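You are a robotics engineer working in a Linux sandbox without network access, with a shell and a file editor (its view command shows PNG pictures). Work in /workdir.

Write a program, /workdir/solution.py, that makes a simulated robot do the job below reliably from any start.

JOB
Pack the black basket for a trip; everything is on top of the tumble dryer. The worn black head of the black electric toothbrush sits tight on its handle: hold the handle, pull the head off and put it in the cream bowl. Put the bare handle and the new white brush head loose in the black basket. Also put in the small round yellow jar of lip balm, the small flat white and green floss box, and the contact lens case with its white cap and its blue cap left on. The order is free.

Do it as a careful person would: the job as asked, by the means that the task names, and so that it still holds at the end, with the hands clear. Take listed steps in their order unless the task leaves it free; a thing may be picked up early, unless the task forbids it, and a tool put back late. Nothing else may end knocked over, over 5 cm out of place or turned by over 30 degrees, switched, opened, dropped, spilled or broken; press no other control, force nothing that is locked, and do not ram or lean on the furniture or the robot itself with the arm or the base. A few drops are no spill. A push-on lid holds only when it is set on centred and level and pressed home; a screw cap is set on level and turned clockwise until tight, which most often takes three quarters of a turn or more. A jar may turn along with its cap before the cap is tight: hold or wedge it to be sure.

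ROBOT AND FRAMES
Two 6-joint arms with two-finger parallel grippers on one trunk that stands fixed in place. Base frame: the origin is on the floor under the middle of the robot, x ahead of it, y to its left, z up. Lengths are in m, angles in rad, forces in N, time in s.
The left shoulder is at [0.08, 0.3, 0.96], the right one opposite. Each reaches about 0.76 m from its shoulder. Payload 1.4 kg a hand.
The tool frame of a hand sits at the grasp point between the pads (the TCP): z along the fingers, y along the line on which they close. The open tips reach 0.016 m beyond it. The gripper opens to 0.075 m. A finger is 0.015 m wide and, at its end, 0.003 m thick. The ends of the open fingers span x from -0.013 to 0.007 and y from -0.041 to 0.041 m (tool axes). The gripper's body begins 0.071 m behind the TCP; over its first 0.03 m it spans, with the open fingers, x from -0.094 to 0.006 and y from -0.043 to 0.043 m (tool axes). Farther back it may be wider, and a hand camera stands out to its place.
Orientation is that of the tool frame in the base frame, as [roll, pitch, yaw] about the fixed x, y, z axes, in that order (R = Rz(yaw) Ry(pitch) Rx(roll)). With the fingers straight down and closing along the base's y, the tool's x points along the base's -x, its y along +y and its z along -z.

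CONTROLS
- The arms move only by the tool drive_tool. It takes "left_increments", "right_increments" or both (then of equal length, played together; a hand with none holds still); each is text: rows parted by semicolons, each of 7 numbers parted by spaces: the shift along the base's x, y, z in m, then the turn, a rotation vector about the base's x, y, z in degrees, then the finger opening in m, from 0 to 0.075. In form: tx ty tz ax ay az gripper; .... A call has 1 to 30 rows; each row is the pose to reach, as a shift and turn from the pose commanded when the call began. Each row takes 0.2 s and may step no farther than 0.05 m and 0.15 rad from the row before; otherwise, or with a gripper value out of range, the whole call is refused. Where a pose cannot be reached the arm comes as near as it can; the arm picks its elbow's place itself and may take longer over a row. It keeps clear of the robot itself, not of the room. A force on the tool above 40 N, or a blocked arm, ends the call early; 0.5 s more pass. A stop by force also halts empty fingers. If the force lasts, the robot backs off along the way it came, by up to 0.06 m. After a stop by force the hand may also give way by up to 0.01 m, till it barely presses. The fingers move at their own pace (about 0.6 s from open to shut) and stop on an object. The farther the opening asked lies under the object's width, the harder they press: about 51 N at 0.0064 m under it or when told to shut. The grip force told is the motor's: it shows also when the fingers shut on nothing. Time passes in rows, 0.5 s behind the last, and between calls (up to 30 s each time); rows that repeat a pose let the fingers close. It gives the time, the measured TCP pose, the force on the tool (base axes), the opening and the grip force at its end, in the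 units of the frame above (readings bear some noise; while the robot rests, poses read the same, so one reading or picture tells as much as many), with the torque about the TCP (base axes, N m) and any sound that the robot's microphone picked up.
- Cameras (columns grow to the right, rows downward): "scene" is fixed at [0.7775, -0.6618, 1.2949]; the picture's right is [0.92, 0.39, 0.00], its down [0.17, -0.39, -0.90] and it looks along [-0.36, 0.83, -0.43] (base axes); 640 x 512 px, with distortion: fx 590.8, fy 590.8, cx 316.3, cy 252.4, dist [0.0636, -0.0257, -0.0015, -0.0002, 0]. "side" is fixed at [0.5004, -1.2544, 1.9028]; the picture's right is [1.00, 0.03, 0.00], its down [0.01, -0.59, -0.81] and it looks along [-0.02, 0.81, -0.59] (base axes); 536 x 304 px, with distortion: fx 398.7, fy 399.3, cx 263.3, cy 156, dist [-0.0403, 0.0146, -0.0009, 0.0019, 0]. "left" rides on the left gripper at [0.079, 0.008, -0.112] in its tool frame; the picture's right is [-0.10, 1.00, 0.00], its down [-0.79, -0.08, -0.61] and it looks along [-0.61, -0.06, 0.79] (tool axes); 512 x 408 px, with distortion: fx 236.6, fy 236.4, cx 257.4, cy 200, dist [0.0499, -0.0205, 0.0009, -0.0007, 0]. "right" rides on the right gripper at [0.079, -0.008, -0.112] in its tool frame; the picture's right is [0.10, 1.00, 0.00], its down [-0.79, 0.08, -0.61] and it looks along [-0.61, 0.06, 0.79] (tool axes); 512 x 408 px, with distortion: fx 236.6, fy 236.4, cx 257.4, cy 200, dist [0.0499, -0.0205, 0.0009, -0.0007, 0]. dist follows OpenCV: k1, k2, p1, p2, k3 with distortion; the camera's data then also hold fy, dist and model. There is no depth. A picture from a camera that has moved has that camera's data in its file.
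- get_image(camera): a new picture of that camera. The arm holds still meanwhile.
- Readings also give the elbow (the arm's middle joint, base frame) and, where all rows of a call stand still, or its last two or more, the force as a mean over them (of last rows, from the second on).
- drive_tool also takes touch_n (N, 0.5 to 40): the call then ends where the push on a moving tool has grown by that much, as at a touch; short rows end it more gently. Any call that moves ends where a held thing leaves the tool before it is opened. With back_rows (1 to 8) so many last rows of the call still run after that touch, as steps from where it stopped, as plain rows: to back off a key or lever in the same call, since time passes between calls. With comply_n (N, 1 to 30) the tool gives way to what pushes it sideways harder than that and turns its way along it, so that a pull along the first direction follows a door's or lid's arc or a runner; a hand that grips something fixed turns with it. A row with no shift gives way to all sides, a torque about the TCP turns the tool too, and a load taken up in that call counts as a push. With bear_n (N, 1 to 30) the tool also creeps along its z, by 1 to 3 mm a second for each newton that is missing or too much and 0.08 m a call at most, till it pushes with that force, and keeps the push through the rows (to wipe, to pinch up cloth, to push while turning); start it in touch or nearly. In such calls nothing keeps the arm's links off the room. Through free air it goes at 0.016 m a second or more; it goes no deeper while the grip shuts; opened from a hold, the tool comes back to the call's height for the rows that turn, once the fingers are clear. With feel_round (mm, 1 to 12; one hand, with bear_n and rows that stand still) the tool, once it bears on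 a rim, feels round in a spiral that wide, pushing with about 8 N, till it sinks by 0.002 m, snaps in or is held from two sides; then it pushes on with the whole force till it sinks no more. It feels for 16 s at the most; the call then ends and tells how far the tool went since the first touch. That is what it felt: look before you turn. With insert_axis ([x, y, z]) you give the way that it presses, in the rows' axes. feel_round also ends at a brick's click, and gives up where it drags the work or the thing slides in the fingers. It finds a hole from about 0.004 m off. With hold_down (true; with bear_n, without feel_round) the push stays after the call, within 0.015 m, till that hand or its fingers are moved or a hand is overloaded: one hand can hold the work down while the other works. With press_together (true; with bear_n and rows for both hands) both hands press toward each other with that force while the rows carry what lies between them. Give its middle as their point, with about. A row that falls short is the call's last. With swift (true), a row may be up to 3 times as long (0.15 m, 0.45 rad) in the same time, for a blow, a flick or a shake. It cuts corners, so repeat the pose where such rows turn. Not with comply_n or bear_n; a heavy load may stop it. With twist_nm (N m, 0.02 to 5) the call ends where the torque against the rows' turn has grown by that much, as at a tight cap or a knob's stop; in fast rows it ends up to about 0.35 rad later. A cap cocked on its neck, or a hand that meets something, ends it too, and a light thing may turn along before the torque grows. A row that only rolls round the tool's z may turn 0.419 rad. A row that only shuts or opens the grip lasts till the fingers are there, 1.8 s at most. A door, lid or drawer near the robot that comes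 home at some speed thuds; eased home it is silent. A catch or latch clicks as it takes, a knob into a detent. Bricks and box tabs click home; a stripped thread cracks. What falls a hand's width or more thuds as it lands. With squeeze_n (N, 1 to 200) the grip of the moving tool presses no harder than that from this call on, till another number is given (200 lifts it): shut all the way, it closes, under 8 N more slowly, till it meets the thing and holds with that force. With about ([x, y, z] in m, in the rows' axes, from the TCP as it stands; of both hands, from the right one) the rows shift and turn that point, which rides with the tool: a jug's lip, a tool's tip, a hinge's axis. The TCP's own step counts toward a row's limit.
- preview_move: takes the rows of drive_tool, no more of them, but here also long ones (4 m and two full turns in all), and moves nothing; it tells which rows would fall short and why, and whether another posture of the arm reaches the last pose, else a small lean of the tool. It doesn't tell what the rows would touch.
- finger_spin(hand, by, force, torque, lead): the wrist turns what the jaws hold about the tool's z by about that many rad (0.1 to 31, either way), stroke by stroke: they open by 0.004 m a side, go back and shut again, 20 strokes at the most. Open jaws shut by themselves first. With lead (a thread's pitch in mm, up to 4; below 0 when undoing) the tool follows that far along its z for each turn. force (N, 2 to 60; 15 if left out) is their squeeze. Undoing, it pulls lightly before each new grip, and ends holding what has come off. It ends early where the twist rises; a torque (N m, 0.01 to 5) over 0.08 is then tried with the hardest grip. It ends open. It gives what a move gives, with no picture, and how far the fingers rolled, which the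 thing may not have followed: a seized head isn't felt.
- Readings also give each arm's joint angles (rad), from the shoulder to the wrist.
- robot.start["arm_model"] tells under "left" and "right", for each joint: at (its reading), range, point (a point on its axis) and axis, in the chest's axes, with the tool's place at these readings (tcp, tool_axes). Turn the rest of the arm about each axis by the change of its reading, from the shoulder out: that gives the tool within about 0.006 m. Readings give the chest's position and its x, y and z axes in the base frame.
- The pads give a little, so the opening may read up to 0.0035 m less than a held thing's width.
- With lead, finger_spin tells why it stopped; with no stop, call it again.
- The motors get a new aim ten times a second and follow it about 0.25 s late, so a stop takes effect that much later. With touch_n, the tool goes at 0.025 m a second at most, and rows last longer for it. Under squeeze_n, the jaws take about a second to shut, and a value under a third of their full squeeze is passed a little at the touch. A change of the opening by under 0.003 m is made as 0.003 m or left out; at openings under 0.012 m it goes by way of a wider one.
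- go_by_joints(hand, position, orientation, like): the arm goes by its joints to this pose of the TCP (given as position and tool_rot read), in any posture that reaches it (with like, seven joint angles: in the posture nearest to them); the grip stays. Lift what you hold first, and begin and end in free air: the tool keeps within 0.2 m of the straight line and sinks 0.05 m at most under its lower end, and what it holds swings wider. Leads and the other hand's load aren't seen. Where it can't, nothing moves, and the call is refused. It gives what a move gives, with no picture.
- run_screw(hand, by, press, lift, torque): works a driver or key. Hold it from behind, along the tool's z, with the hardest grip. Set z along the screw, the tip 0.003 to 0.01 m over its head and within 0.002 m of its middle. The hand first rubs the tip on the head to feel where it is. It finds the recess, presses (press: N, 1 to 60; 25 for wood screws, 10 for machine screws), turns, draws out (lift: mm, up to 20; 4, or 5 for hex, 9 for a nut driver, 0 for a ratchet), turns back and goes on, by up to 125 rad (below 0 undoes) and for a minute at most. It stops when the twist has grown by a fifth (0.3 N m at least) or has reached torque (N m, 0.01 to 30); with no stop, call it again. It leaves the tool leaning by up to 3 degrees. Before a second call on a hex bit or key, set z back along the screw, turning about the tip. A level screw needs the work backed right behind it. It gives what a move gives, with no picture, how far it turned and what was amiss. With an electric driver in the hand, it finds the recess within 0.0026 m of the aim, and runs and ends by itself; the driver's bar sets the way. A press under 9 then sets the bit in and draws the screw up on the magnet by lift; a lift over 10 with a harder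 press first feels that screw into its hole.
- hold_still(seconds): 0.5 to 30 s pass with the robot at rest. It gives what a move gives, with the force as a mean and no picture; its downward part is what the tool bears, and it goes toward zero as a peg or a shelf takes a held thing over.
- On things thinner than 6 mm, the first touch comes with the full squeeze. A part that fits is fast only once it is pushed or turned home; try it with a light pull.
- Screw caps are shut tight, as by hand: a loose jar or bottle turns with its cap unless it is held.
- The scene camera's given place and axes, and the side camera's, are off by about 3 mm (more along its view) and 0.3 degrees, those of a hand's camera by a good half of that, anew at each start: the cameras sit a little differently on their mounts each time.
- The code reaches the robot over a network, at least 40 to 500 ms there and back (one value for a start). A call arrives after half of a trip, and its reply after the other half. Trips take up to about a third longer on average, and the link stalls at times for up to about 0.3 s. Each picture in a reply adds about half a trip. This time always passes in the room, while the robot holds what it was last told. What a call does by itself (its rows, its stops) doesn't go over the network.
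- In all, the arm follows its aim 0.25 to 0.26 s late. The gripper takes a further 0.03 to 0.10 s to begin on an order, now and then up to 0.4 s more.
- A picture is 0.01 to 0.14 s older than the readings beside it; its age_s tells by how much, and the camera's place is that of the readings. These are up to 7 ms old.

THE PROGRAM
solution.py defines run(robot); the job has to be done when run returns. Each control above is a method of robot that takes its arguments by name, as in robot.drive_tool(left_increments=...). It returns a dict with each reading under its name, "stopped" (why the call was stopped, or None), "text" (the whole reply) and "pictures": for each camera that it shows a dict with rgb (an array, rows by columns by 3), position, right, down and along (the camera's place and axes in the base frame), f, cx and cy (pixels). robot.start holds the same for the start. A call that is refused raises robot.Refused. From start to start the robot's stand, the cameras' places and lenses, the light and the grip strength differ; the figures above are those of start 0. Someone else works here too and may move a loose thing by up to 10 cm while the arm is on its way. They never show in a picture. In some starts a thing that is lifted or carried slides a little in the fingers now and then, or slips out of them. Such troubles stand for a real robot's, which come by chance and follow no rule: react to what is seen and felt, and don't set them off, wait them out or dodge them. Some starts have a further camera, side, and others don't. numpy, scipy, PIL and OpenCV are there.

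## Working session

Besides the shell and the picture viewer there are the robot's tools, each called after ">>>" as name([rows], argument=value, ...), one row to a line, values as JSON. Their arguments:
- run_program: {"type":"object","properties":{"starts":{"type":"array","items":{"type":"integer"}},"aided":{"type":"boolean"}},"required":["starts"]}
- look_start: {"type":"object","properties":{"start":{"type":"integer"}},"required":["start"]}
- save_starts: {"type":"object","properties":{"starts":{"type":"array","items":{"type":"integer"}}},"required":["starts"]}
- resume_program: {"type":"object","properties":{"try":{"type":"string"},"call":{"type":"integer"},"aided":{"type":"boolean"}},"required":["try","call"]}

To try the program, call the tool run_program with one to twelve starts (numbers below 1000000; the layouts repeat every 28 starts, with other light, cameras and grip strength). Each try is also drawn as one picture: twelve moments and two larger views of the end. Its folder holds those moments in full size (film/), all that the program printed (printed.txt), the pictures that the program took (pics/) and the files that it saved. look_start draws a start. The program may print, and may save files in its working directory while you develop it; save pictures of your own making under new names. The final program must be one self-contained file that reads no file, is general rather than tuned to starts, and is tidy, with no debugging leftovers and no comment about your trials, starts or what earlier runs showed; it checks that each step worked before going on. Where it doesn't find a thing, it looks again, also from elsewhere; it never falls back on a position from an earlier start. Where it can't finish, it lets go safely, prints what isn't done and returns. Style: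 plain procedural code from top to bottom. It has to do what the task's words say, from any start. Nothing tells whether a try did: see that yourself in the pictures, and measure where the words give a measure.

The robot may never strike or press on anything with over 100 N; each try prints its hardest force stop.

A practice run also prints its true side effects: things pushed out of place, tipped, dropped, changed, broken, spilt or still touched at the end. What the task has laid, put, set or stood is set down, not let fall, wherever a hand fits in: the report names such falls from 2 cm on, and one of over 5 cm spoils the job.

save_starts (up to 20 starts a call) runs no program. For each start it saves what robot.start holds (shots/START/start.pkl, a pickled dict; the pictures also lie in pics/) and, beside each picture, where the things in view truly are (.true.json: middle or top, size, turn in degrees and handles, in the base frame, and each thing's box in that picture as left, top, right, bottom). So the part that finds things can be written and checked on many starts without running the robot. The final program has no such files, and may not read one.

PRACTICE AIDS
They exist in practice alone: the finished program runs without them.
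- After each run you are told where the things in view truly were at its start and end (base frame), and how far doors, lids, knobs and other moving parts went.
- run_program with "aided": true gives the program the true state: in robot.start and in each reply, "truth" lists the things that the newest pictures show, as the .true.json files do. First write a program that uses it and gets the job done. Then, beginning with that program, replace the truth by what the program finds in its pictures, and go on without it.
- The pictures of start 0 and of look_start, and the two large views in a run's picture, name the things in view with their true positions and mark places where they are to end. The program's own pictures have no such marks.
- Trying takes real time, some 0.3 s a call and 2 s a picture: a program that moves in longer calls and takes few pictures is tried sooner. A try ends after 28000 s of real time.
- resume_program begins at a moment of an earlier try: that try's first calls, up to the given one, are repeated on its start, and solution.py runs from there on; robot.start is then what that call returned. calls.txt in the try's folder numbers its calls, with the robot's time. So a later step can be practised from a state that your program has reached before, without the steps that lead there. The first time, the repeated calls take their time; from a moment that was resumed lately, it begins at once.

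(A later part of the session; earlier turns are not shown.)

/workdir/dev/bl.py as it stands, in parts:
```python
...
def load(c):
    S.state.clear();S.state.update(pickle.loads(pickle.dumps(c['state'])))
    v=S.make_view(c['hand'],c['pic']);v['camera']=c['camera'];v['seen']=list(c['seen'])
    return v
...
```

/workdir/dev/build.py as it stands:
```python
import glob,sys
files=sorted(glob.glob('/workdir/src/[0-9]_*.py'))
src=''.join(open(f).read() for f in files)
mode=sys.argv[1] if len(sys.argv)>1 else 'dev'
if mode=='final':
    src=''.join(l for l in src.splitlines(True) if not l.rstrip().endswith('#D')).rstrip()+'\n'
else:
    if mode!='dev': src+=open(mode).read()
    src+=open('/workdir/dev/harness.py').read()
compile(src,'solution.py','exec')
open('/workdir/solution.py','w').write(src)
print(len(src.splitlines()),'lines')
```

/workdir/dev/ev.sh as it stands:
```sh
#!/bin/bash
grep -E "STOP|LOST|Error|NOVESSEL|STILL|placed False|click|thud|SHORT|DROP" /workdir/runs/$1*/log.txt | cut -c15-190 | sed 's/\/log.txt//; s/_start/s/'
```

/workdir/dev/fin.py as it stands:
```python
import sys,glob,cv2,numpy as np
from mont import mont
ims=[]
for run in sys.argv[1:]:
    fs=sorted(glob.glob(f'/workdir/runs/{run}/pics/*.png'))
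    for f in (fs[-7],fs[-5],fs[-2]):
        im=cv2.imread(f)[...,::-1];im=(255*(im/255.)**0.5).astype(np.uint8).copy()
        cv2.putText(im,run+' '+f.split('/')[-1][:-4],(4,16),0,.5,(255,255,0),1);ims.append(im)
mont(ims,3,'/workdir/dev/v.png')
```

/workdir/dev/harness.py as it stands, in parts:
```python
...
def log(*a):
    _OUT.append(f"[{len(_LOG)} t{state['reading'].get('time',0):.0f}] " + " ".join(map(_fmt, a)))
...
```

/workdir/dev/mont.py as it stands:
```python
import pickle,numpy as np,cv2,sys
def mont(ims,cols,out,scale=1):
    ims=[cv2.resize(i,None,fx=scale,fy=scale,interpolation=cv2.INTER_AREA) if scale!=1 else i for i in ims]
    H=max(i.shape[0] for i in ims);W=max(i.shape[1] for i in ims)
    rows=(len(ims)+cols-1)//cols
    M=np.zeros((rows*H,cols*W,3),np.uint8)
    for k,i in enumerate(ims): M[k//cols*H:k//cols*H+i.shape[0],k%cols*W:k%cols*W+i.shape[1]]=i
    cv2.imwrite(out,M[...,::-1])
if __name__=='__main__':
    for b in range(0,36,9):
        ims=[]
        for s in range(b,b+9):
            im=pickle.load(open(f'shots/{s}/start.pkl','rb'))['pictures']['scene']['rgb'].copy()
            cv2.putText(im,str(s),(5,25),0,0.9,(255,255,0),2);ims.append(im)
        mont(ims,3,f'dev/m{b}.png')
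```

>>> run_program(starts=[105,106,108], aided=true)

```text
start 105: the program ran to its end; ended at 377 s after 243 calls; force stops 0; side effects: none; picture: runs/051_start105/film.png
truly, at the start (base frame, m): electric toothbrush middle [0.556, 0.12, 0.866], turned -90.0 degrees; black brush basket top [0.53, -0.02, 0.853], turned 0.0 degrees; lip balm jar middle [0.59, -0.13, 0.863], turned -90.0 degrees; sealed floss box middle [0.52, 0.22, 0.858], turned -90.0 degrees; contact lens case middle [0.5, -0.14, 0.856], turned 0.0 degrees; new brush head middle [0.569, -0.231, 0.856], turned 0.0 degrees; tumble dryer start button middle [0.354, -0.235, 0.76], slid to -0.0 (shut 0.0, open 0.002); tumble dryer water tank middle [0.428, 0.208, 0.768], slid to 0.0 (shut 0.0, open 0.2); washing machine start button middle [0.374, 0.395, 0.76], slid to -0.0 (shut 0.0, open 0.002); white lens case cap middle [0.484, -0.14, 0.86], turned 0.0 degrees; worn brush head middle [0.439, 0.12, 0.865], turned -90.0 degrees; blue lens case cap middle [0.516, -0.14, 0.86], turned 0.0 degrees; tumble dryer power button middle [0.354, -0.13, 0.76], slid to -0.0 (shut 0.0, open 0.002); washing machine power button middle [0.374, 0.5, 0.76], slid to -0.0 (shut 0.0, open 0.002); lather bowl middle [0.65, 0.22, 0.873], turned -90.0 degrees; tumble dryer program dial middle [0.346, 0.025, 0.776], turned to 0.0 degrees (shut 0.0, open 315.0)
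truly, at the end (base frame, m): electric toothbrush middle [0.541, -0.001, 0.897], turned 86.0 degrees; black brush basket top [0.53, -0.019, 0.853], turned 0.0 degrees; lip balm jar middle [0.58, -0.013, 0.867], turned -75.0 degrees; sealed floss box middle [0.508, -0.027, 0.862], turned -179.0 degrees; new brush head middle [0.505, 0.013, 0.888], turned 98.0 degrees; tumble dryer start button middle [0.354, -0.235, 0.76], slid to -0.0 (shut 0.0, open 0.002); tumble dryer water tank middle [0.428, 0.208, 0.768], slid to 0.0 (shut 0.0, open 0.2); tumble dryer power button middle [0.354, -0.13, 0.76], slid to -0.0 (shut 0.0, open 0.002); worn brush head middle [0.645, 0.221, 0.891], turned -143.0 degrees; blue hand towel middle [0.631, 0.485, 0.858], its own corners [[0.478, 0.384, 0.855], [0.778, 0.384, 0.854], [0.779, 0.392, 0.863], [0.481, 0.393, 0.864]], 58% lying open; lather bowl middle [0.646, 0.22, 0.873], turned -94.0 degrees; tumble dryer program dial middle [0.346, 0.025, 0.776], turned to 0.0 degrees (shut 0.0, open 315.0); blue lens case cap middle [0.504, 0.006, 0.881], turned 87.0 degrees; black brush basket middle [0.53, -0.019, 0.895], turned 0.0 degrees
truly, parts that move: tumble dryer start button slides from 0 (shut) to 2 (open) mm: -0 at the start, -0 to -0 on the way, -0 at the end; tumble dryer water tank slides from 0 (shut) to 200 (open) mm: 0 at the start, 0 to 0 on the way, 0 at the end; washing machine start button slides from 0 (shut) to 2 (open) mm: -0 at the start, -0 to -0 on the way, -0 at the end; tumble dryer power button slides from 0 (shut) to 2 (open) mm: -0 at the start, -0 to -0 on the way, -0 at the end; washing machine power button slides from 0 (shut) to 2 (open) mm: -0 at the start, -0 to -0 on the way, -0 at the end; tumble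 dryer program dial turns from 0 (shut) to 315 (open) degrees: 0 at the start, 0 to 0 on the way, 0 at the end; toothbrush power button slides from 0 (shut) to 3 (open) mm: -0 at the start, -0 to -0 on the way, -0 at the end; tumble dryer door turns from 0 (shut) to 130 (open) degrees: 0 at the start, 0 to 0 on the way, 0 at the end

start 106: the program ran to its end; ended at 358 s after 254 calls; force stops 0; side effects: none; picture: runs/051_start106/film.png
truly, at the start (base frame, m): electric toothbrush middle [0.506, 0.22, 0.866], turned -90.0 degrees; black brush basket top [0.48, 0.08, 0.853], turned 0.0 degrees; lip balm jar middle [0.54, -0.03, 0.863], turned -90.0 degrees; sealed floss box middle [0.47, 0.32, 0.858], turned -90.0 degrees; contact lens case middle [0.45, -0.04, 0.856], turned 0.0 degrees; new brush head middle [0.519, -0.131, 0.856], turned 0.0 degrees; worn brush head middle [0.389, 0.22, 0.865], turned -90.0 degrees; tumble dryer water tank middle [0.378, 0.308, 0.768], slid to 0.0 (shut 0.0, open 0.2); lather bowl middle [0.6, 0.32, 0.873], turned -90.0 degrees; tumble dryer start button middle [0.304, -0.135, 0.76], slid to -0.0 (shut 0.0, open 0.002); tumble dryer program dial middle [0.296, 0.125, 0.776], turned to 0.0 degrees (shut 0.0, open 315.0); black brush basket middle [0.48, 0.08, 0.895], turned 0.0 degrees; washing machine start button middle [0.324, 0.495, 0.76], slid to -0.0 (shut 0.0, open 0.002); white lens case cap middle [0.434, -0.04, 0.86], turned 0.0 degrees; blue lens case cap middle [0.466, -0.04, 0.86], turned 0.0 degrees; tumble dryer power button middle [0.304, -0.03, 0.76], slid to -0.0 (shut 0.0, open 0.002)
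truly, at the end (base frame, m): electric toothbrush middle [0.481, 0.073, 0.884], turned -98.0 degrees; lip balm jar middle [0.531, 0.097, 0.867], turned -84.0 degrees; sealed floss box middle [0.442, 0.074, 0.862], turned -179.0 degrees; new brush head middle [0.456, 0.108, 0.869], turned 165.0 degrees; tumble dryer water tank middle [0.378, 0.308, 0.768], slid to 0.0 (shut 0.0, open 0.2); worn brush head middle [0.598, 0.316, 0.881], turned -145.0 degrees; washing machine start button middle [0.324, 0.495, 0.76], slid to -0.0 (shut 0.0, open 0.002); lather bowl middle [0.595, 0.315, 0.873], turned -91.0 degrees; blue lens case cap middle [0.495, 0.104, 0.864], turned 87.0 degrees; black brush basket middle [0.478, 0.08, 0.895], turned 0.0 degrees; tumble dryer program dial middle [0.296, 0.125, 0.776], turned to 0.0 degrees (shut 0.0, open 315.0); tumble dryer start button middle [0.304, -0.135, 0.76], slid to -0.0 (shut 0.0, open 0.002); white lens case cap middle [0.493, 0.072, 0.864], turned 87.0 degrees; washing machine power button middle [0.324, 0.6, 0.76], slid to -0.0 (shut 0.0, open 0.002); blue hand towel middle [0.581, 0.585, 0.858], its own corners [[0.428, 0.484, 0.855], [0.728, 0.484, 0.854], [0.729, 0.492, 0.863], [0.431, 0.493, 0.864]], 58% lying open; tumble dryer power button middle [0.304, -0.03, 0.76], slid to -0.0 (shut 0.0, open 0.002)
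truly, parts that move: tumble dryer water tank slides from 0 (shut) to 200 (open) mm: 0 at the start, 0 to 0 on the way, 0 at the end; tumble dryer start button slides from 0 (shut) to 2 (open) mm: -0 at the start, -0 to -0 on the way, -0 at the end; tumble dryer program dial turns from 0 (shut) to 315 (open) degrees: 0 at the start, 0 to 0 on the way, 0 at the end; washing machine start button slides from 0 (shut) to 2 (open) mm: -0 at the start, -0 to -0 on the way, -0 at the end; tumble dryer power button slides from 0 (shut) to 2 (open) mm: -0 at the start, -0 to -0 on the way, -0 at the end; washing machine power button slides from 0 (shut) to 2 (open) mm: -0 at the start, -0 to -0 on the way, -0 at the end; toothbrush power button slides from 0 (shut) to 3 (open) mm: -0 at the start, -0 to -0 on the way, -0 at the end

start 108: the program ran to its end; ended at 386 s after 252 calls; force stops 0; side effects: none; picture: runs/051_start108/film.png
truly, at the start (base frame, m): electric toothbrush middle [0.556, 0.12, 0.866], turned -90.0 degrees; black brush basket top [0.53, -0.02, 0.853], turned 0.0 degrees; lip balm jar middle [0.59, -0.13, 0.863], turned -90.0 degrees; sealed floss box middle [0.52, 0.22, 0.858], turned -90.0 degrees; contact lens case middle [0.5, -0.14, 0.856], turned 0.0 degrees; new brush head middle [0.569, -0.231, 0.856], turned 0.0 degrees; tumble dryer start button middle [0.354, -0.235, 0.76], slid to -0.0 (shut 0.0, open 0.002); tumble dryer water tank middle [0.428, 0.208, 0.768], slid to 0.0 (shut 0.0, open 0.2); washing machine start button middle [0.374, 0.395, 0.76], slid to -0.0 (shut 0.0, open 0.002); white lens case cap middle [0.484, -0.14, 0.86], turned 0.0 degrees; worn brush head middle [0.439, 0.12, 0.865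], turned -90.0 degrees; blue lens case cap middle [0.516, -0.14, 0.86], turned 0.0 degrees; tumble dryer power button middle [0.354, -0.13, 0.76], slid to -0.0 (shut 0.0, open 0.002); washing machine power button middle [0.374, 0.5, 0.76], slid to -0.0 (shut 0.0, open 0.002); lather bowl middle [0.65, 0.22, 0.873], turned -90.0 degrees; blue hand towel middle [0.631, 0.485, 0.858], its own corners [[0.478, 0.384, 0.855], [0.778, 0.384, 0.854], [0.779, 0.392, 0.863], [0.481, 0.393, 0.864]], 58% lying open
truly, at the end (base frame, m): electric toothbrush middle [0.521, -0.047, 0.883], turned -84.0 degrees; black brush basket top [0.53, -0.019, 0.853], turned 0.0 degrees; lip balm jar middle [0.583, -0.015, 0.867], turned -60.0 degrees; sealed floss box middle [0.51, -0.019, 0.862], turned -179.0 degrees; new brush head middle [0.497, 0.002, 0.875], turned 94.0 degrees; tumble dryer start button middle [0.354, -0.235, 0.76], slid to -0.0 (shut 0.0, open 0.002); tumble dryer water tank middle [0.428, 0.208, 0.768], slid to 0.0 (shut 0.0, open 0.2); tumble dryer power button middle [0.354, -0.13, 0.76], slid to -0.0 (shut 0.0, open 0.002); blue hand towel middle [0.631, 0.485, 0.858], its own corners [[0.478, 0.384, 0.855], [0.778, 0.384, 0.854], [0.779, 0.392, 0.863], [0.481, 0.393, 0.864]], 58% lying open; lather bowl middle [0.65, 0.22, 0.873], turned -90.0 degrees; worn brush head middle [0.661, 0.217, 0.882], turned 103.0 degrees; black brush basket middle [0.53, -0.019, 0.895], turned 0.0 degrees; blue lens case cap middle [0.555, 0.002, 0.859], turned 81.0 degrees
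truly, parts that move: tumble dryer start button slides from 0 (shut) to 2 (open) mm: -0 at the start, -0 to -0 on the way, -0 at the end; tumble dryer water tank slides from 0 (shut) to 200 (open) mm: 0 at the start, 0 to 0 on the way, 0 at the end; washing machine start button slides from 0 (shut) to 2 (open) mm: -0 at the start, -0 to -0 on the way, -0 at the end; tumble dryer power button slides from 0 (shut) to 2 (open) mm: -0 at the start, -0 to -0 on the way, -0 at the end; washing machine power button slides from 0 (shut) to 2 (open) mm: -0 at the start, -0 to -0 on the way, -0 at the end; tumble dryer program dial turns from 0 (shut) to 315 (open) degrees: 0 at the start, 0 to 0 on the way, 0 at the end; toothbrush power button slides from 0 (shut) to 3 (open) mm: -0 at the start, -0 to -0 on the way, -0 at the end
```

```bash
cd /workdir && bash dev/ev.sh 051; grep -A6 "plan worn" runs/051_start105/log.txt | cut -c1-220; cd dev; python fin.py 051_start105; python - <<'E'
import pickle,glob,numpy as np
out=[]
for f in sorted(glob.glob('/workdir/runs/02[78]*/log.pkl')+glob.glob('/workdir/runs/03*/log.pkl')+glob.glob('/workdir/runs/05*/log.pkl')):
    start,L=pickle.load(open(f,'rb'))
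    w=None
    for n,k,o,s in L:
        for t in o.get('truth') or []:
            if t['name']=='worn brush head' and 'centre' in t: w=t
    if w: out.append((w['centre'][2],w['foot_top_z'],f.split('/')[-2]))
for o in sorted(out)[-8:]: print(o)
E
```

```text
051s106:[99 t140] STOP row 8 (right hand): the held thing left the tool; the commanded 
051s106:[99 t140] HEARD heard: thud
051s106:[100 t144] LOST new head <0.441,-0.120,0.981|-11,19,-1>
051s108:[76 t117] STOP row 6 (right hand): the held thing left the tool; the commanded 
051s108:[77 t122] LOST lens case <0.506,-0.140,0.974|1,18,6>
[182 t288] plan worn head left [-0.0001,0.0027,0.0224] [-62.,14.,29.,12.] 0.0234
[182 t288] travel left 16 margin 0.0020 top 0.9513
[184 t294] look left  |bowl -0,19 ||held worn  2,18,3 y10 t41/91 foot0.925 ||held handl 7,6,3 y79 t8/101 foot0.849
[189 t301] placed True <0.002,-0.003,0.044|-69,14,29> miss [-0.0001,-0.0001,0.0006] [-14.8, 3.5, -1.3] 0.0051
[190 t301] peek left  |baske 8,8,1 |bowl -0,19 ||held worn  2,21,1 y-3 t35/84 foot0.878 ||held handl 7,6,3 y79 t8/101 foot0.849
[197 t308] peek left  |baske 8,8,1 |bowl 4,19 ||held handl 7,6,3 y79 t8/101 foot0.849
[197 t308] travel left 17 margin 0.0004 top 1.02
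(0.883, [0.851, 0.915], '028_start79')
(0.883, [0.853, 0.913], '028_start73')
(0.883, [0.854, 0.913], '050_start108')
(0.883, [0.856, 0.91], '027_start72')
(0.883, [0.857, 0.909], '028_start76')
(0.884, [0.852, 0.915], '037_start73')
(0.888, [0.872, 0.904], '028_start74')
(0.891, [0.878, 0.904], '051_start105')
```

View /workdir/dev/v.png

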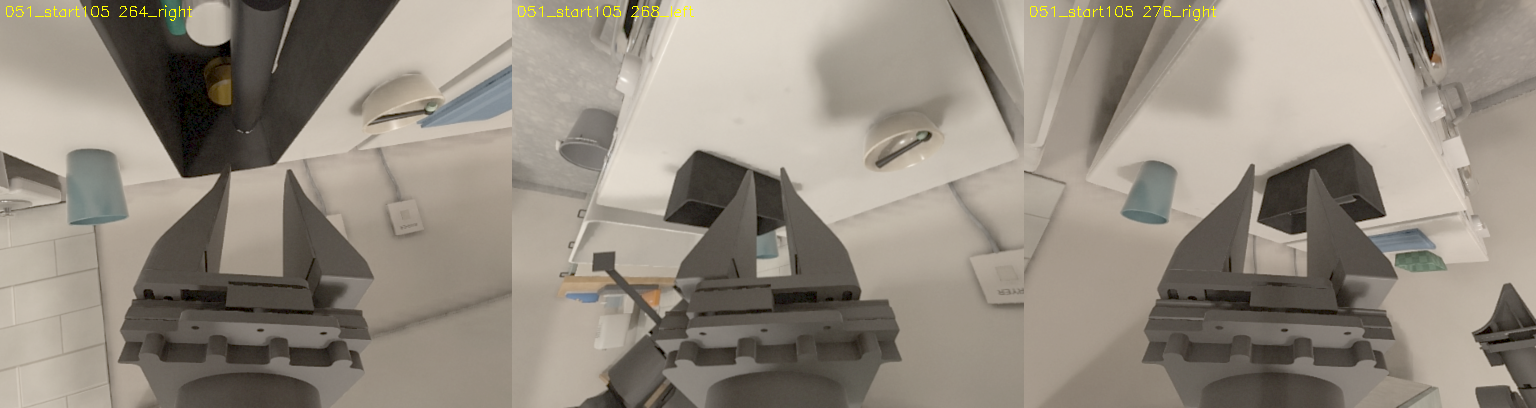

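```bash
cd /workdir && python dev/build.py final && grep -nE "#D|peek|truth|log\(|trace|pickle" solution.py; awk 'length>120' solution.py | wc -l; python -m pyflakes solution.py 2>/dev/null; cp solution.py dev/final_v11.py; rm -rf dev/src_v11; cp -r src dev/src_v11
```

```text
1705 lines
419:        black=-np.log(np.minimum(light, 0.7) + 0.05) / 0.5,
420:        white=np.log(np.maximum(light, 0.15)) / 0.05,
716:    unsure = np.sqrt(np.trace(state["spread"][arm_slice(hand), arm_slice(hand)])) > 4.5 * DEG
0
```

>>> run_program(starts=[116,117,118,119,120,121,122,123,124,125,126,127])

```text
start 116: the program ran to its end; ended at 392 s after 201 calls; force stops 0; side effects: none; picture: runs/052_start116/film.png
truly, at the start (base frame, m): electric toothbrush middle [0.506, 0.22, 0.866], turned -90.0 degrees; black brush basket top [0.48, 0.08, 0.853], turned 0.0 degrees; lip balm jar middle [0.54, -0.03, 0.863], turned -90.0 degrees; sealed floss box middle [0.47, 0.32, 0.858], turned -90.0 degrees; contact lens case middle [0.45, -0.04, 0.856], turned 0.0 degrees; new brush head middle [0.519, -0.131, 0.856], turned 0.0 degrees; worn brush head middle [0.389, 0.22, 0.865], turned -90.0 degrees; tumble dryer water tank middle [0.378, 0.308, 0.768], slid to 0.0 (shut 0.0, open 0.2); lather bowl middle [0.6, 0.32, 0.873], turned -90.0 degrees; tumble dryer start button middle [0.304, -0.135, 0.76], slid to -0.0 (shut 0.0, open 0.002); tumble dryer program dial middle [0.296, 0.125, 0.776], turned to 0.0 degrees (shut 0.0, open 315.0); washing machine start button middle [0.324, 0.495, 0.76], slid to -0.0 (shut 0.0, open 0.002); black brush basket middle [0.48, 0.08, 0.895], turned 0.0 degrees; white lens case cap middle [0.434, -0.04, 0.86], turned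 0.0 degrees; blue lens case cap middle [0.466, -0.04, 0.86], turned 0.0 degrees; tumble dryer power button middle [0.304, -0.03, 0.76], slid to -0.0 (shut 0.0, open 0.002)
truly, at the end (base frame, m): electric toothbrush middle [0.47, 0.097, 0.887], turned 93.0 degrees; lip balm jar middle [0.528, 0.09, 0.867], turned -85.0 degrees; sealed floss box middle [0.444, 0.067, 0.862], turned -177.0 degrees; new brush head middle [0.458, 0.113, 0.869], turned 136.0 degrees; tumble dryer water tank middle [0.378, 0.308, 0.768], slid to 0.0 (shut 0.0, open 0.2); worn brush head middle [0.592, 0.32, 0.882], turned 45.0 degrees; lather bowl middle [0.6, 0.32, 0.873], turned -90.0 degrees; tumble dryer start button middle [0.304, -0.135, 0.76], slid to -0.0 (shut 0.0, open 0.002); tumble dryer program dial middle [0.296, 0.125, 0.776], turned to 0.0 degrees (shut 0.0, open 315.0); blue lens case cap middle [0.489, 0.096, 0.864], turned 88.0 degrees; black brush basket middle [0.48, 0.079, 0.895], turned 0.0 degrees; white lens case cap middle [0.488, 0.064, 0.864], turned 88.0 degrees; blue hand towel middle [0.581, 0.585, 0.858], its own corners [[0.428, 0.484, 0.855], [0.728, 0.484, 0.854], [0.729, 0.492, 0.863], [0.431, 0.493, 0.864]], 58% lying open; tumble dryer power button middle [0.304, -0.03, 0.76], slid to -0.0 (shut 0.0, open 0.002)
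truly, parts that move: tumble dryer water tank slides from 0 (shut) to 200 (open) mm: 0 at the start, 0 to 0 on the way, 0 at the end; tumble dryer start button slides from 0 (shut) to 2 (open) mm: -0 at the start, -0 to -0 on the way, -0 at the end; tumble dryer program dial turns from 0 (shut) to 315 (open) degrees: 0 at the start, 0 to 0 on the way, 0 at the end; washing machine start button slides from 0 (shut) to 2 (open) mm: -0 at the start, -0 to -0 on the way, -0 at the end; tumble dryer power button slides from 0 (shut) to 2 (open) mm: -0 at the start, -0 to -0 on the way, -0 at the end; toothbrush power button slides from 0 (shut) to 3 (open) mm: -0 at the start, -0 to -0 on the way, -0 at the end

start 117: the program ran to its end; ended at 349 s after 196 calls; force stops 0; side effects: none; picture: runs/052_start117/film.png
truly, at the start (base frame, m): electric toothbrush middle [0.506, 0.17, 0.866], turned -90.0 degrees; black brush basket top [0.48, 0.03, 0.853], turned 0.0 degrees; lip balm jar middle [0.54, -0.08, 0.863], turned -90.0 degrees; sealed floss box middle [0.47, 0.27, 0.858], turned -90.0 degrees; contact lens case middle [0.45, -0.09, 0.856], turned 0.0 degrees; new brush head middle [0.519, -0.181, 0.856], turned 0.0 degrees; tumble dryer water tank middle [0.378, 0.258, 0.768], slid to 0.0 (shut 0.0, open 0.2); worn brush head middle [0.389, 0.17, 0.865], turned -90.0 degrees; tumble dryer start button middle [0.304, -0.185, 0.76], slid to -0.0 (shut 0.0, open 0.002); washing machine start button middle [0.324, 0.445, 0.76], slid to -0.0 (shut 0.0, open 0.002); lather bowl middle [0.6, 0.27, 0.873], turned -90.0 degrees; white lens case cap middle [0.434, -0.09, 0.86], turned 0.0 degrees; blue lens case cap middle [0.466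, -0.09, 0.86], turned 0.0 degrees; tumble dryer program dial middle [0.296, 0.075, 0.776], turned to 0.0 degrees (shut 0.0, open 315.0); tumble dryer power button middle [0.304, -0.08, 0.76], slid to -0.0 (shut 0.0, open 0.002); black brush basket middle [0.48, 0.03, 0.895], turned 0.0 degrees
truly, at the end (base frame, m): electric toothbrush middle [0.49, 0.016, 0.884], turned 85.0 degrees; black brush basket top [0.48, 0.03, 0.853], turned 0.0 degrees; lip balm jar middle [0.528, 0.046, 0.867], turned -85.0 degrees; sealed floss box middle [0.446, 0.022, 0.862], turned -179.0 degrees; new brush head middle [0.466, 0.063, 0.869], turned -96.0 degrees; washing machine start button middle [0.324, 0.445, 0.76], slid to -0.0 (shut 0.0, open 0.002); tumble dryer water tank middle [0.378, 0.258, 0.768], slid to 0.0 (shut 0.0, open 0.2); tumble dryer start button middle [0.304, -0.185, 0.76], slid to -0.0 (shut 0.0, open 0.002); washing machine power button middle [0.324, 0.55, 0.76], slid to -0.0 (shut 0.0, open 0.002); lather bowl middle [0.6, 0.27, 0.873], turned -90.0 degrees; worn brush head middle [0.61, 0.265, 0.881], turned 147.0 degrees; blue hand towel middle [0.581, 0.535, 0.858], its own corners [[0.428, 0.434, 0.855], [0.728, 0.434, 0.854], [0.729, 0.442, 0.863], [0.431, 0.443, 0.864]], 58% lying open; tumble dryer power button middle [0.304, -0.08, 0.76], slid to -0.0 (shut 0.0, open 0.002); tumble dryer program dial middle [0.296, 0.075, 0.776], turned to 0.0 degrees (shut 0.0, open 315.0); black brush basket middle [0.48, 0.03, 0.895], turned 0.0 degrees; blue lens case cap middle [0.493, 0.042, 0.864], turned 87.0 degrees
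truly, parts that move: tumble dryer water tank slides from 0 (shut) to 200 (open) mm: 0 at the start, 0 to 0 on the way, 0 at the end; tumble dryer start button slides from 0 (shut) to 2 (open) mm: -0 at the start, -0 to -0 on the way, -0 at the end; washing machine start button slides from 0 (shut) to 2 (open) mm: -0 at the start, -0 to -0 on the way, -0 at the end; tumble dryer program dial turns from 0 (shut) to 315 (open) degrees: 0 at the start, 0 to 0 on the way, 0 at the end; tumble dryer power button slides from 0 (shut) to 2 (open) mm: -0 at the start, -0 to -0 on the way, -0 at the end; toothbrush power button slides from 0 (shut) to 3 (open) mm: -0 at the start, -0 to -0 on the way, -0 at the end; washing machine power button slides from 0 (shut) to 2 (open) mm: -0 at the start, -0 to -0 on the way, -0 at the end

start 118: the program ran to its end; ended at 319 s after 199 calls; force stops 0; side effects: none; picture: runs/052_start118/film.png
truly, at the start (base frame, m): electric toothbrush middle [0.556, 0.12, 0.866], turned -90.0 degrees; black brush basket top [0.53, -0.02, 0.853], turned 0.0 degrees; lip balm jar middle [0.59, -0.13, 0.863], turned -90.0 degrees; sealed floss box middle [0.52, 0.22, 0.858], turned -90.0 degrees; contact lens case middle [0.5, -0.14, 0.856], turned 0.0 degrees; new brush head middle [0.569, -0.231, 0.856], turned 0.0 degrees; tumble dryer start button middle [0.354, -0.235, 0.76], slid to -0.0 (shut 0.0, open 0.002); tumble dryer water tank middle [0.428, 0.208, 0.768], slid to 0.0 (shut 0.0, open 0.2); washing machine start button middle [0.374, 0.395, 0.76], slid to -0.0 (shut 0.0, open 0.002); white lens case cap middle [0.484, -0.14, 0.86], turned 0.0 degrees; worn brush head middle [0.439, 0.12, 0.865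], turned -90.0 degrees; blue lens case cap middle [0.516, -0.14, 0.86], turned 0.0 degrees; tumble dryer power button middle [0.354, -0.13, 0.76], slid to -0.0 (shut 0.0, open 0.002); washing machine power button middle [0.374, 0.5, 0.76], slid to -0.0 (shut 0.0, open 0.002); lather bowl middle [0.65, 0.22, 0.873], turned -90.0 degrees; blue hand towel middle [0.631, 0.485, 0.858], its own corners [[0.478, 0.384, 0.855], [0.778, 0.384, 0.854], [0.779, 0.392, 0.863], [0.481, 0.393, 0.864]], 58% lying open
truly, at the end (base frame, m): electric toothbrush middle [0.54, -0.035, 0.889], turned 0.0 degrees; black brush basket top [0.53, -0.02, 0.853], turned 0.0 degrees; lip balm jar middle [0.558, -0.006, 0.867], turned -14.0 degrees; sealed floss box middle [0.504, -0.032, 0.862], turned -176.0 degrees; new brush head middle [0.503, -0.002, 0.89], turned 102.0 degrees; tumble dryer start button middle [0.354, -0.235, 0.76], slid to -0.0 (shut 0.0, open 0.002); tumble dryer power button middle [0.354, -0.13, 0.76], slid to -0.0 (shut 0.0, open 0.002); blue hand towel middle [0.631, 0.485, 0.858], its own corners [[0.478, 0.384, 0.855], [0.778, 0.384, 0.854], [0.779, 0.392, 0.863], [0.481, 0.393, 0.864]], 58% lying open; worn brush head middle [0.654, 0.222, 0.884], turned -3.0 degrees; lather bowl middle [0.65, 0.217, 0.873], turned -86.0 degrees; white lens case cap middle [0.491, -0.038, 0.88], turned 77.0 degrees; tumble dryer program dial middle [0.346, 0.025, 0.776], turned to 0.0 degrees (shut 0.0, open 315.0); blue lens case cap middle [0.498, -0.007, 0.88], turned 77.0 degrees; black brush basket middle [0.53, -0.02, 0.895], turned 0.0 degrees
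truly, parts that move: tumble dryer start button slides from 0 (shut) to 2 (open) mm: -0 at the start, -0 to -0 on the way, -0 at the end; tumble dryer water tank slides from 0 (shut) to 200 (open) mm: 0 at the start, 0 to 0 on the way, 0 at the end; washing machine start button slides from 0 (shut) to 2 (open) mm: -0 at the start, -0 to -0 on the way, -0 at the end; tumble dryer power button slides from 0 (shut) to 2 (open) mm: -0 at the start, -0 to -0 on the way, -0 at the end; washing machine power button slides from 0 (shut) to 2 (open) mm: -0 at the start, -0 to -0 on the way, -0 at the end; tumble dryer program dial turns from 0 (shut) to 315 (open) degrees: 0 at the start, 0 to 0 on the way, 0 at the end; toothbrush power button slides from 0 (shut) to 3 (open) mm: -0 at the start, -0 to -0 on the way, -0 at the end

start 119: the program ran to its end; ended at 316 s after 198 calls; force stops 0; side effects: none; picture: runs/052_start119/film.png
truly, at the start (base frame, m): electric toothbrush middle [0.506, 0.22, 0.866], turned -90.0 degrees; black brush basket top [0.48, 0.08, 0.853], turned 0.0 degrees; lip balm jar middle [0.54, -0.03, 0.863], turned -90.0 degrees; sealed floss box middle [0.47, 0.32, 0.858], turned -90.0 degrees; contact lens case middle [0.45, -0.04, 0.856], turned 0.0 degrees; new brush head middle [0.519, -0.131, 0.856], turned 0.0 degrees; worn brush head middle [0.389, 0.22, 0.865], turned -90.0 degrees; tumble dryer water tank middle [0.378, 0.308, 0.768], slid to 0.0 (shut 0.0, open 0.2); lather bowl middle [0.6, 0.32, 0.873], turned -90.0 degrees; tumble dryer start button middle [0.304, -0.135, 0.76], slid to -0.0 (shut 0.0, open 0.002); tumble dryer program dial middle [0.296, 0.125, 0.776], turned to 0.0 degrees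 (shut 0.0, open 315.0); washing machine start button middle [0.324, 0.495, 0.76], slid to -0.0 (shut 0.0, open 0.002); black brush basket middle [0.48, 0.08, 0.895], turned 0.0 degrees; white lens case cap middle [0.434, -0.04, 0.86], turned 0.0 degrees; blue lens case cap middle [0.466, -0.04, 0.86], turned 0.0 degrees; blue hand towel middle [0.581, 0.585, 0.858], its own corners [[0.428, 0.484, 0.855], [0.728, 0.484, 0.854], [0.729, 0.492, 0.863], [0.431, 0.493, 0.864]], 58% lying open
truly, at the end (base frame, m): electric toothbrush middle [0.483, 0.081, 0.884], turned -111.0 degrees; lip balm jar middle [0.521, 0.1, 0.867], turned -73.0 degrees; sealed floss box middle [0.446, 0.074, 0.862], turned -178.0 degrees; new brush head middle [0.456, 0.113, 0.871], turned -109.0 degrees; tumble dryer water tank middle [0.378, 0.308, 0.768], slid to 0.0 (shut 0.0, open 0.2); lather bowl middle [0.6, 0.32, 0.873], turned -90.0 degrees; worn brush head middle [0.611, 0.326, 0.883], turned 145.0 degrees; tumble dryer program dial middle [0.296, 0.125, 0.776], turned to 0.0 degrees (shut 0.0, open 315.0); tumble dryer start button middle [0.304, -0.135, 0.76], slid to -0.0 (shut 0.0, open 0.002); blue lens case cap middle [0.487, 0.101, 0.864], turned 91.0 degrees; black brush basket middle [0.48, 0.08, 0.895], turned 0.0 degrees; white lens case cap middle [0.488, 0.069, 0.864], turned 91.0 degrees; blue hand towel middle [0.581, 0.585, 0.858], its own corners [[0.428, 0.484, 0.855], [0.728, 0.484, 0.854], [0.729, 0.492, 0.863], [0.431, 0.493, 0.864]], 58% lying open; tumble dryer power button middle [0.304, -0.03, 0.76], slid to -0.0 (shut 0.0, open 0.002)
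truly, parts that move: tumble dryer water tank slides from 0 (shut) to 200 (open) mm: 0 at the start, 0 to 0 on the way, 0 at the end; tumble dryer start button slides from 0 (shut) to 2 (open) mm: -0 at the start, -0 to -0 on the way, -0 at the end; tumble dryer program dial turns from 0 (shut) to 315 (open) degrees: 0 at the start, 0 to 0 on the way, 0 at the end; washing machine start button slides from 0 (shut) to 2 (open) mm: -0 at the start, -0 to -0 on the way, -0 at the end; tumble dryer power button slides from 0 (shut) to 2 (open) mm: -0 at the start, -0 to -0 on the way, -0 at the end; tumble dryer door turns from 0 (shut) to 130 (open) degrees: 0 at the start, 0 to 0 on the way, 0 at the end; toothbrush power button slides from 0 (shut) to 3 (open) mm: -0 at the start, -0 to -0 on the way, -0 at the end

start 120: the program ran to its end; ended at 396 s after 198 calls; force stops 0; side effects: none; picture: runs/052_start120/film.png
truly, at the start (base frame, m): electric toothbrush middle [0.506, 0.17, 0.866], turned -90.0 degrees; lip balm jar middle [0.54, -0.08, 0.863], turned -90.0 degrees; sealed floss box middle [0.47, 0.27, 0.858], turned -90.0 degrees; contact lens case middle [0.45, -0.09, 0.856], turned 0.0 degrees; new brush head middle [0.519, -0.181, 0.856], turned 0.0 degrees; tumble dryer water tank middle [0.378, 0.258, 0.768], slid to 0.0 (shut 0.0, open 0.2); worn brush head middle [0.389, 0.17, 0.865], turned -90.0 degrees; washing machine start button middle [0.324, 0.445, 0.76], slid to -0.0 (shut 0.0, open 0.002); lather bowl middle [0.6, 0.27, 0.873], turned -90.0 degrees; white lens case cap middle [0.434, -0.09, 0.86], turned 0.0 degrees; blue lens case cap middle [0.466, -0.09, 0.86], turned 0.0 degrees; black brush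 basket middle [0.48, 0.03, 0.895], turned 0.0 degrees; blue hand towel middle [0.581, 0.535, 0.858], its own corners [[0.428, 0.434, 0.855], [0.728, 0.434, 0.854], [0.729, 0.442, 0.863], [0.431, 0.443, 0.864]], 58% lying open; tooth mug middle [0.7, -0.15, 0.898], turned -90.0 degrees
truly, at the end (base frame, m): electric toothbrush middle [0.491, 0.017, 0.886], turned -84.0 degrees; black brush basket top [0.481, 0.029, 0.853], turned 0.0 degrees; lip balm jar middle [0.528, 0.044, 0.867], turned -91.0 degrees; sealed floss box middle [0.446, 0.025, 0.862], turned 180.0 degrees; new brush head middle [0.459, 0.038, 0.877], turned -75.0 degrees; tumble dryer water tank middle [0.378, 0.258, 0.768], slid to 0.0 (shut 0.0, open 0.2); tumble dryer start button middle [0.304, -0.185, 0.76], slid to -0.0 (shut 0.0, open 0.002); lather bowl middle [0.6, 0.27, 0.873], turned -90.0 degrees; worn brush head middle [0.616, 0.273, 0.883], turned 169.0 degrees; blue hand towel middle [0.581, 0.535, 0.858], its own corners [[0.428, 0.434, 0.855], [0.728, 0.434, 0.854], [0.729, 0.442, 0.863], [0.431, 0.443, 0.864]], 58% lying open; tumble dryer power button middle [0.304, -0.08, 0.76], slid to -0.0 (shut 0.0, open 0.002); blue lens case cap middle [0.493, 0.046, 0.866], turned 94.0 degrees; black brush basket middle [0.481, 0.029, 0.895], turned 0.0 degrees; white lens case cap middle [0.495, 0.014, 0.866], turned 94.0 degrees; tooth mug middle [0.7, -0.15, 0.898], turned -90.0 degrees
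truly, parts that move: tumble dryer water tank slides from 0 (shut) to 200 (open) mm: 0 at the start, 0 to 0 on the way, 0 at the end; washing machine start button slides from 0 (shut) to 2 (open) mm: -0 at the start, -0 to -0 on the way, -0 at the end; tumble dryer power button slides from 0 (shut) to 2 (open) mm: -0 at the start, -0 to -0 on the way, -0 at the end; tumble dryer program dial turns from 0 (shut) to 315 (open) degrees: 0 at the start, 0 to 0 on the way, 0 at the end; washing machine program dial turns from 0 (shut) to 315 (open) degrees: 0 at the start, 0 to 0 on the way, 0 at the end; toothbrush power button slides from 0 (shut) to 3 (open) mm: -0 at the start, -0 to -0 on the way, -0 at the end; tumble dryer start button slides from 0 (shut) to 2 (open) mm: -0 at the start, -0 to -0 on the way, -0 at the end

start 121: the program ran to its end; ended at 344 s after 196 calls; force stops 0; side effects: none; picture: runs/052_start121/film.png
truly, at the start (base frame, m): electric toothbrush middle [0.556, 0.12, 0.866], turned -90.0 degrees; black brush basket top [0.53, -0.02, 0.853], turned 0.0 degrees; lip balm jar middle [0.59, -0.13, 0.863], turned -90.0 degrees; sealed floss box middle [0.52, 0.22, 0.858], turned -90.0 degrees; contact lens case middle [0.5, -0.14, 0.856], turned 0.0 degrees; new brush head middle [0.569, -0.231, 0.856], turned 0.0 degrees; tumble dryer start button middle [0.354, -0.235, 0.76], slid to -0.0 (shut 0.0, open 0.002); tumble dryer water tank middle [0.428, 0.208, 0.768], slid to 0.0 (shut 0.0, open 0.2); washing machine start button middle [0.374, 0.395, 0.76], slid to -0.0 (shut 0.0, open 0.002); white lens case cap middle [0.484, -0.14, 0.86], turned 0.0 degrees; worn brush head middle [0.439, 0.12, 0.865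], turned -90.0 degrees; blue lens case cap middle [0.516, -0.14, 0.86], turned 0.0 degrees; tumble dryer power button middle [0.354, -0.13, 0.76], slid to -0.0 (shut 0.0, open 0.002); washing machine power button middle [0.374, 0.5, 0.76], slid to -0.0 (shut 0.0, open 0.002); lather bowl middle [0.65, 0.22, 0.873], turned -90.0 degrees; blue hand towel middle [0.631, 0.485, 0.858], its own corners [[0.478, 0.384, 0.855], [0.778, 0.384, 0.854], [0.779, 0.392, 0.863], [0.481, 0.393, 0.864]], 58% lying open
truly, at the end (base frame, m): electric toothbrush middle [0.536, -0.033, 0.884], turned -98.0 degrees; black brush basket top [0.53, -0.02, 0.853], turned 0.0 degrees; lip balm jar middle [0.577, -0.007, 0.867], turned -80.0 degrees; sealed floss box middle [0.503, -0.024, 0.862], turned -179.0 degrees; new brush head middle [0.498, 0.01, 0.862], turned -89.0 degrees; tumble dryer start button middle [0.354, -0.235, 0.76], slid to -0.0 (shut 0.0, open 0.002); tumble dryer power button middle [0.354, -0.13, 0.76], slid to -0.0 (shut 0.0, open 0.002); blue hand towel middle [0.631, 0.485, 0.858], its own corners [[0.478, 0.384, 0.855], [0.778, 0.384, 0.854], [0.779, 0.392, 0.863], [0.481, 0.393, 0.864]], 58% lying open; lather bowl middle [0.65, 0.22, 0.873], turned -90.0 degrees; worn brush head middle [0.665, 0.217, 0.882], turned 174.0 degrees; black brush basket middle [0.53, -0.02, 0.895], turned 0.0 degrees; blue lens case cap middle [0.54, -0.011, 0.864], turned 96.0 degrees; tumble dryer program dial middle [0.346, 0.025, 0.776], turned to 0.0 degrees (shut 0.0, open 315.0)
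truly, parts that move: tumble dryer start button slides from 0 (shut) to 2 (open) mm: -0 at the start, -0 to -0 on the way, -0 at the end; tumble dryer water tank slides from 0 (shut) to 200 (open) mm: 0 at the start, 0 to 0 on the way, 0 at the end; washing machine start button slides from 0 (shut) to 2 (open) mm: -0 at the start, -0 to -0 on the way, -0 at the end; tumble dryer power button slides from 0 (shut) to 2 (open) mm: -0 at the start, -0 to -0 on the way, -0 at the end; washing machine power button slides from 0 (shut) to 2 (open) mm: -0 at the start, -0 to -0 on the way, -0 at the end; tumble dryer program dial turns from 0 (shut) to 315 (open) degrees: 0 at the start, 0 to 0 on the way, 0 at the end; washing machine program dial turns from 0 (shut) to 315 (open) degrees: 0 at the start, 0 to 0 on the way, 0 at the end; toothbrush power button slides from 0 (shut) to 3 (open) mm: -0 at the start, -0 to -0 on the way, -0 at the end

start 122: the program ran to its end; ended at 348 s after 199 calls; force stops 0; side effects: none; picture: runs/052_start122/film.png
truly, at the start (base frame, m): electric toothbrush middle [0.506, 0.22, 0.866], turned -90.0 degrees; black brush basket top [0.48, 0.08, 0.853], turned 0.0 degrees; lip balm jar middle [0.54, -0.03, 0.863], turned -90.0 degrees; sealed floss box middle [0.47, 0.32, 0.858], turned -90.0 degrees; new brush head middle [0.519, -0.131, 0.856], turned 0.0 degrees; worn brush head middle [0.389, 0.22, 0.865], turned -90.0 degrees; tumble dryer water tank middle [0.378, 0.308, 0.768], slid to 0.0 (shut 0.0, open 0.2); lather bowl middle [0.6, 0.32, 0.873], turned -90.0 degrees; tumble dryer start button middle [0.304, -0.135, 0.76], slid to -0.0 (shut 0.0, open 0.002); tumble dryer program dial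 middle [0.296, 0.125, 0.776], turned to 0.0 degrees (shut 0.0, open 315.0); black brush basket middle [0.48, 0.08, 0.895], turned 0.0 degrees; washing machine start button middle [0.324, 0.495, 0.76], slid to -0.0 (shut 0.0, open 0.002); white lens case cap middle [0.434, -0.04, 0.86], turned 0.0 degrees; blue lens case cap middle [0.466, -0.04, 0.86], turned 0.0 degrees; tumble dryer power button middle [0.304, -0.03, 0.76], slid to -0.0 (shut 0.0, open 0.002); blue hand towel middle [0.581, 0.585, 0.858], its own corners [[0.428, 0.484, 0.855], [0.728, 0.484, 0.854], [0.729, 0.492, 0.863], [0.431, 0.493, 0.864]], 58% lying open
truly, at the end (base frame, m): electric toothbrush middle [0.479, 0.08, 0.884], turned 77.0 degrees; black brush basket top [0.48, 0.08, 0.853], turned 0.0 degrees; lip balm jar middle [0.53, 0.1, 0.867], turned -76.0 degrees; sealed floss box middle [0.444, 0.072, 0.862], turned -179.0 degrees; new brush head middle [0.454, 0.104, 0.872], turned -98.0 degrees; tumble dryer water tank middle [0.378, 0.308, 0.768], slid to 0.0 (shut 0.0, open 0.2); lather bowl middle [0.599, 0.319, 0.873], turned -90.0 degrees; worn brush head middle [0.607, 0.324, 0.881], turned 74.0 degrees; blue lens case cap middle [0.489, 0.104, 0.864], turned 93.0 degrees; tumble dryer program dial middle [0.296, 0.125, 0.776], turned to 0.0 degrees (shut 0.0, open 315.0); black brush basket middle [0.48, 0.08, 0.895], turned 0.0 degrees; tumble dryer start button middle [0.304, -0.135, 0.76], slid to -0.0 (shut 0.0, open 0.002); white lens case cap middle [0.49, 0.072, 0.864], turned 93.0 degrees; blue hand towel middle [0.581, 0.585, 0.858], its own corners [[0.428, 0.484, 0.855], [0.728, 0.484, 0.854], [0.729, 0.492, 0.863], [0.431, 0.493, 0.864]], 58% lying open; tumble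 dryer power button middle [0.304, -0.03, 0.76], slid to -0.0 (shut 0.0, open 0.002)
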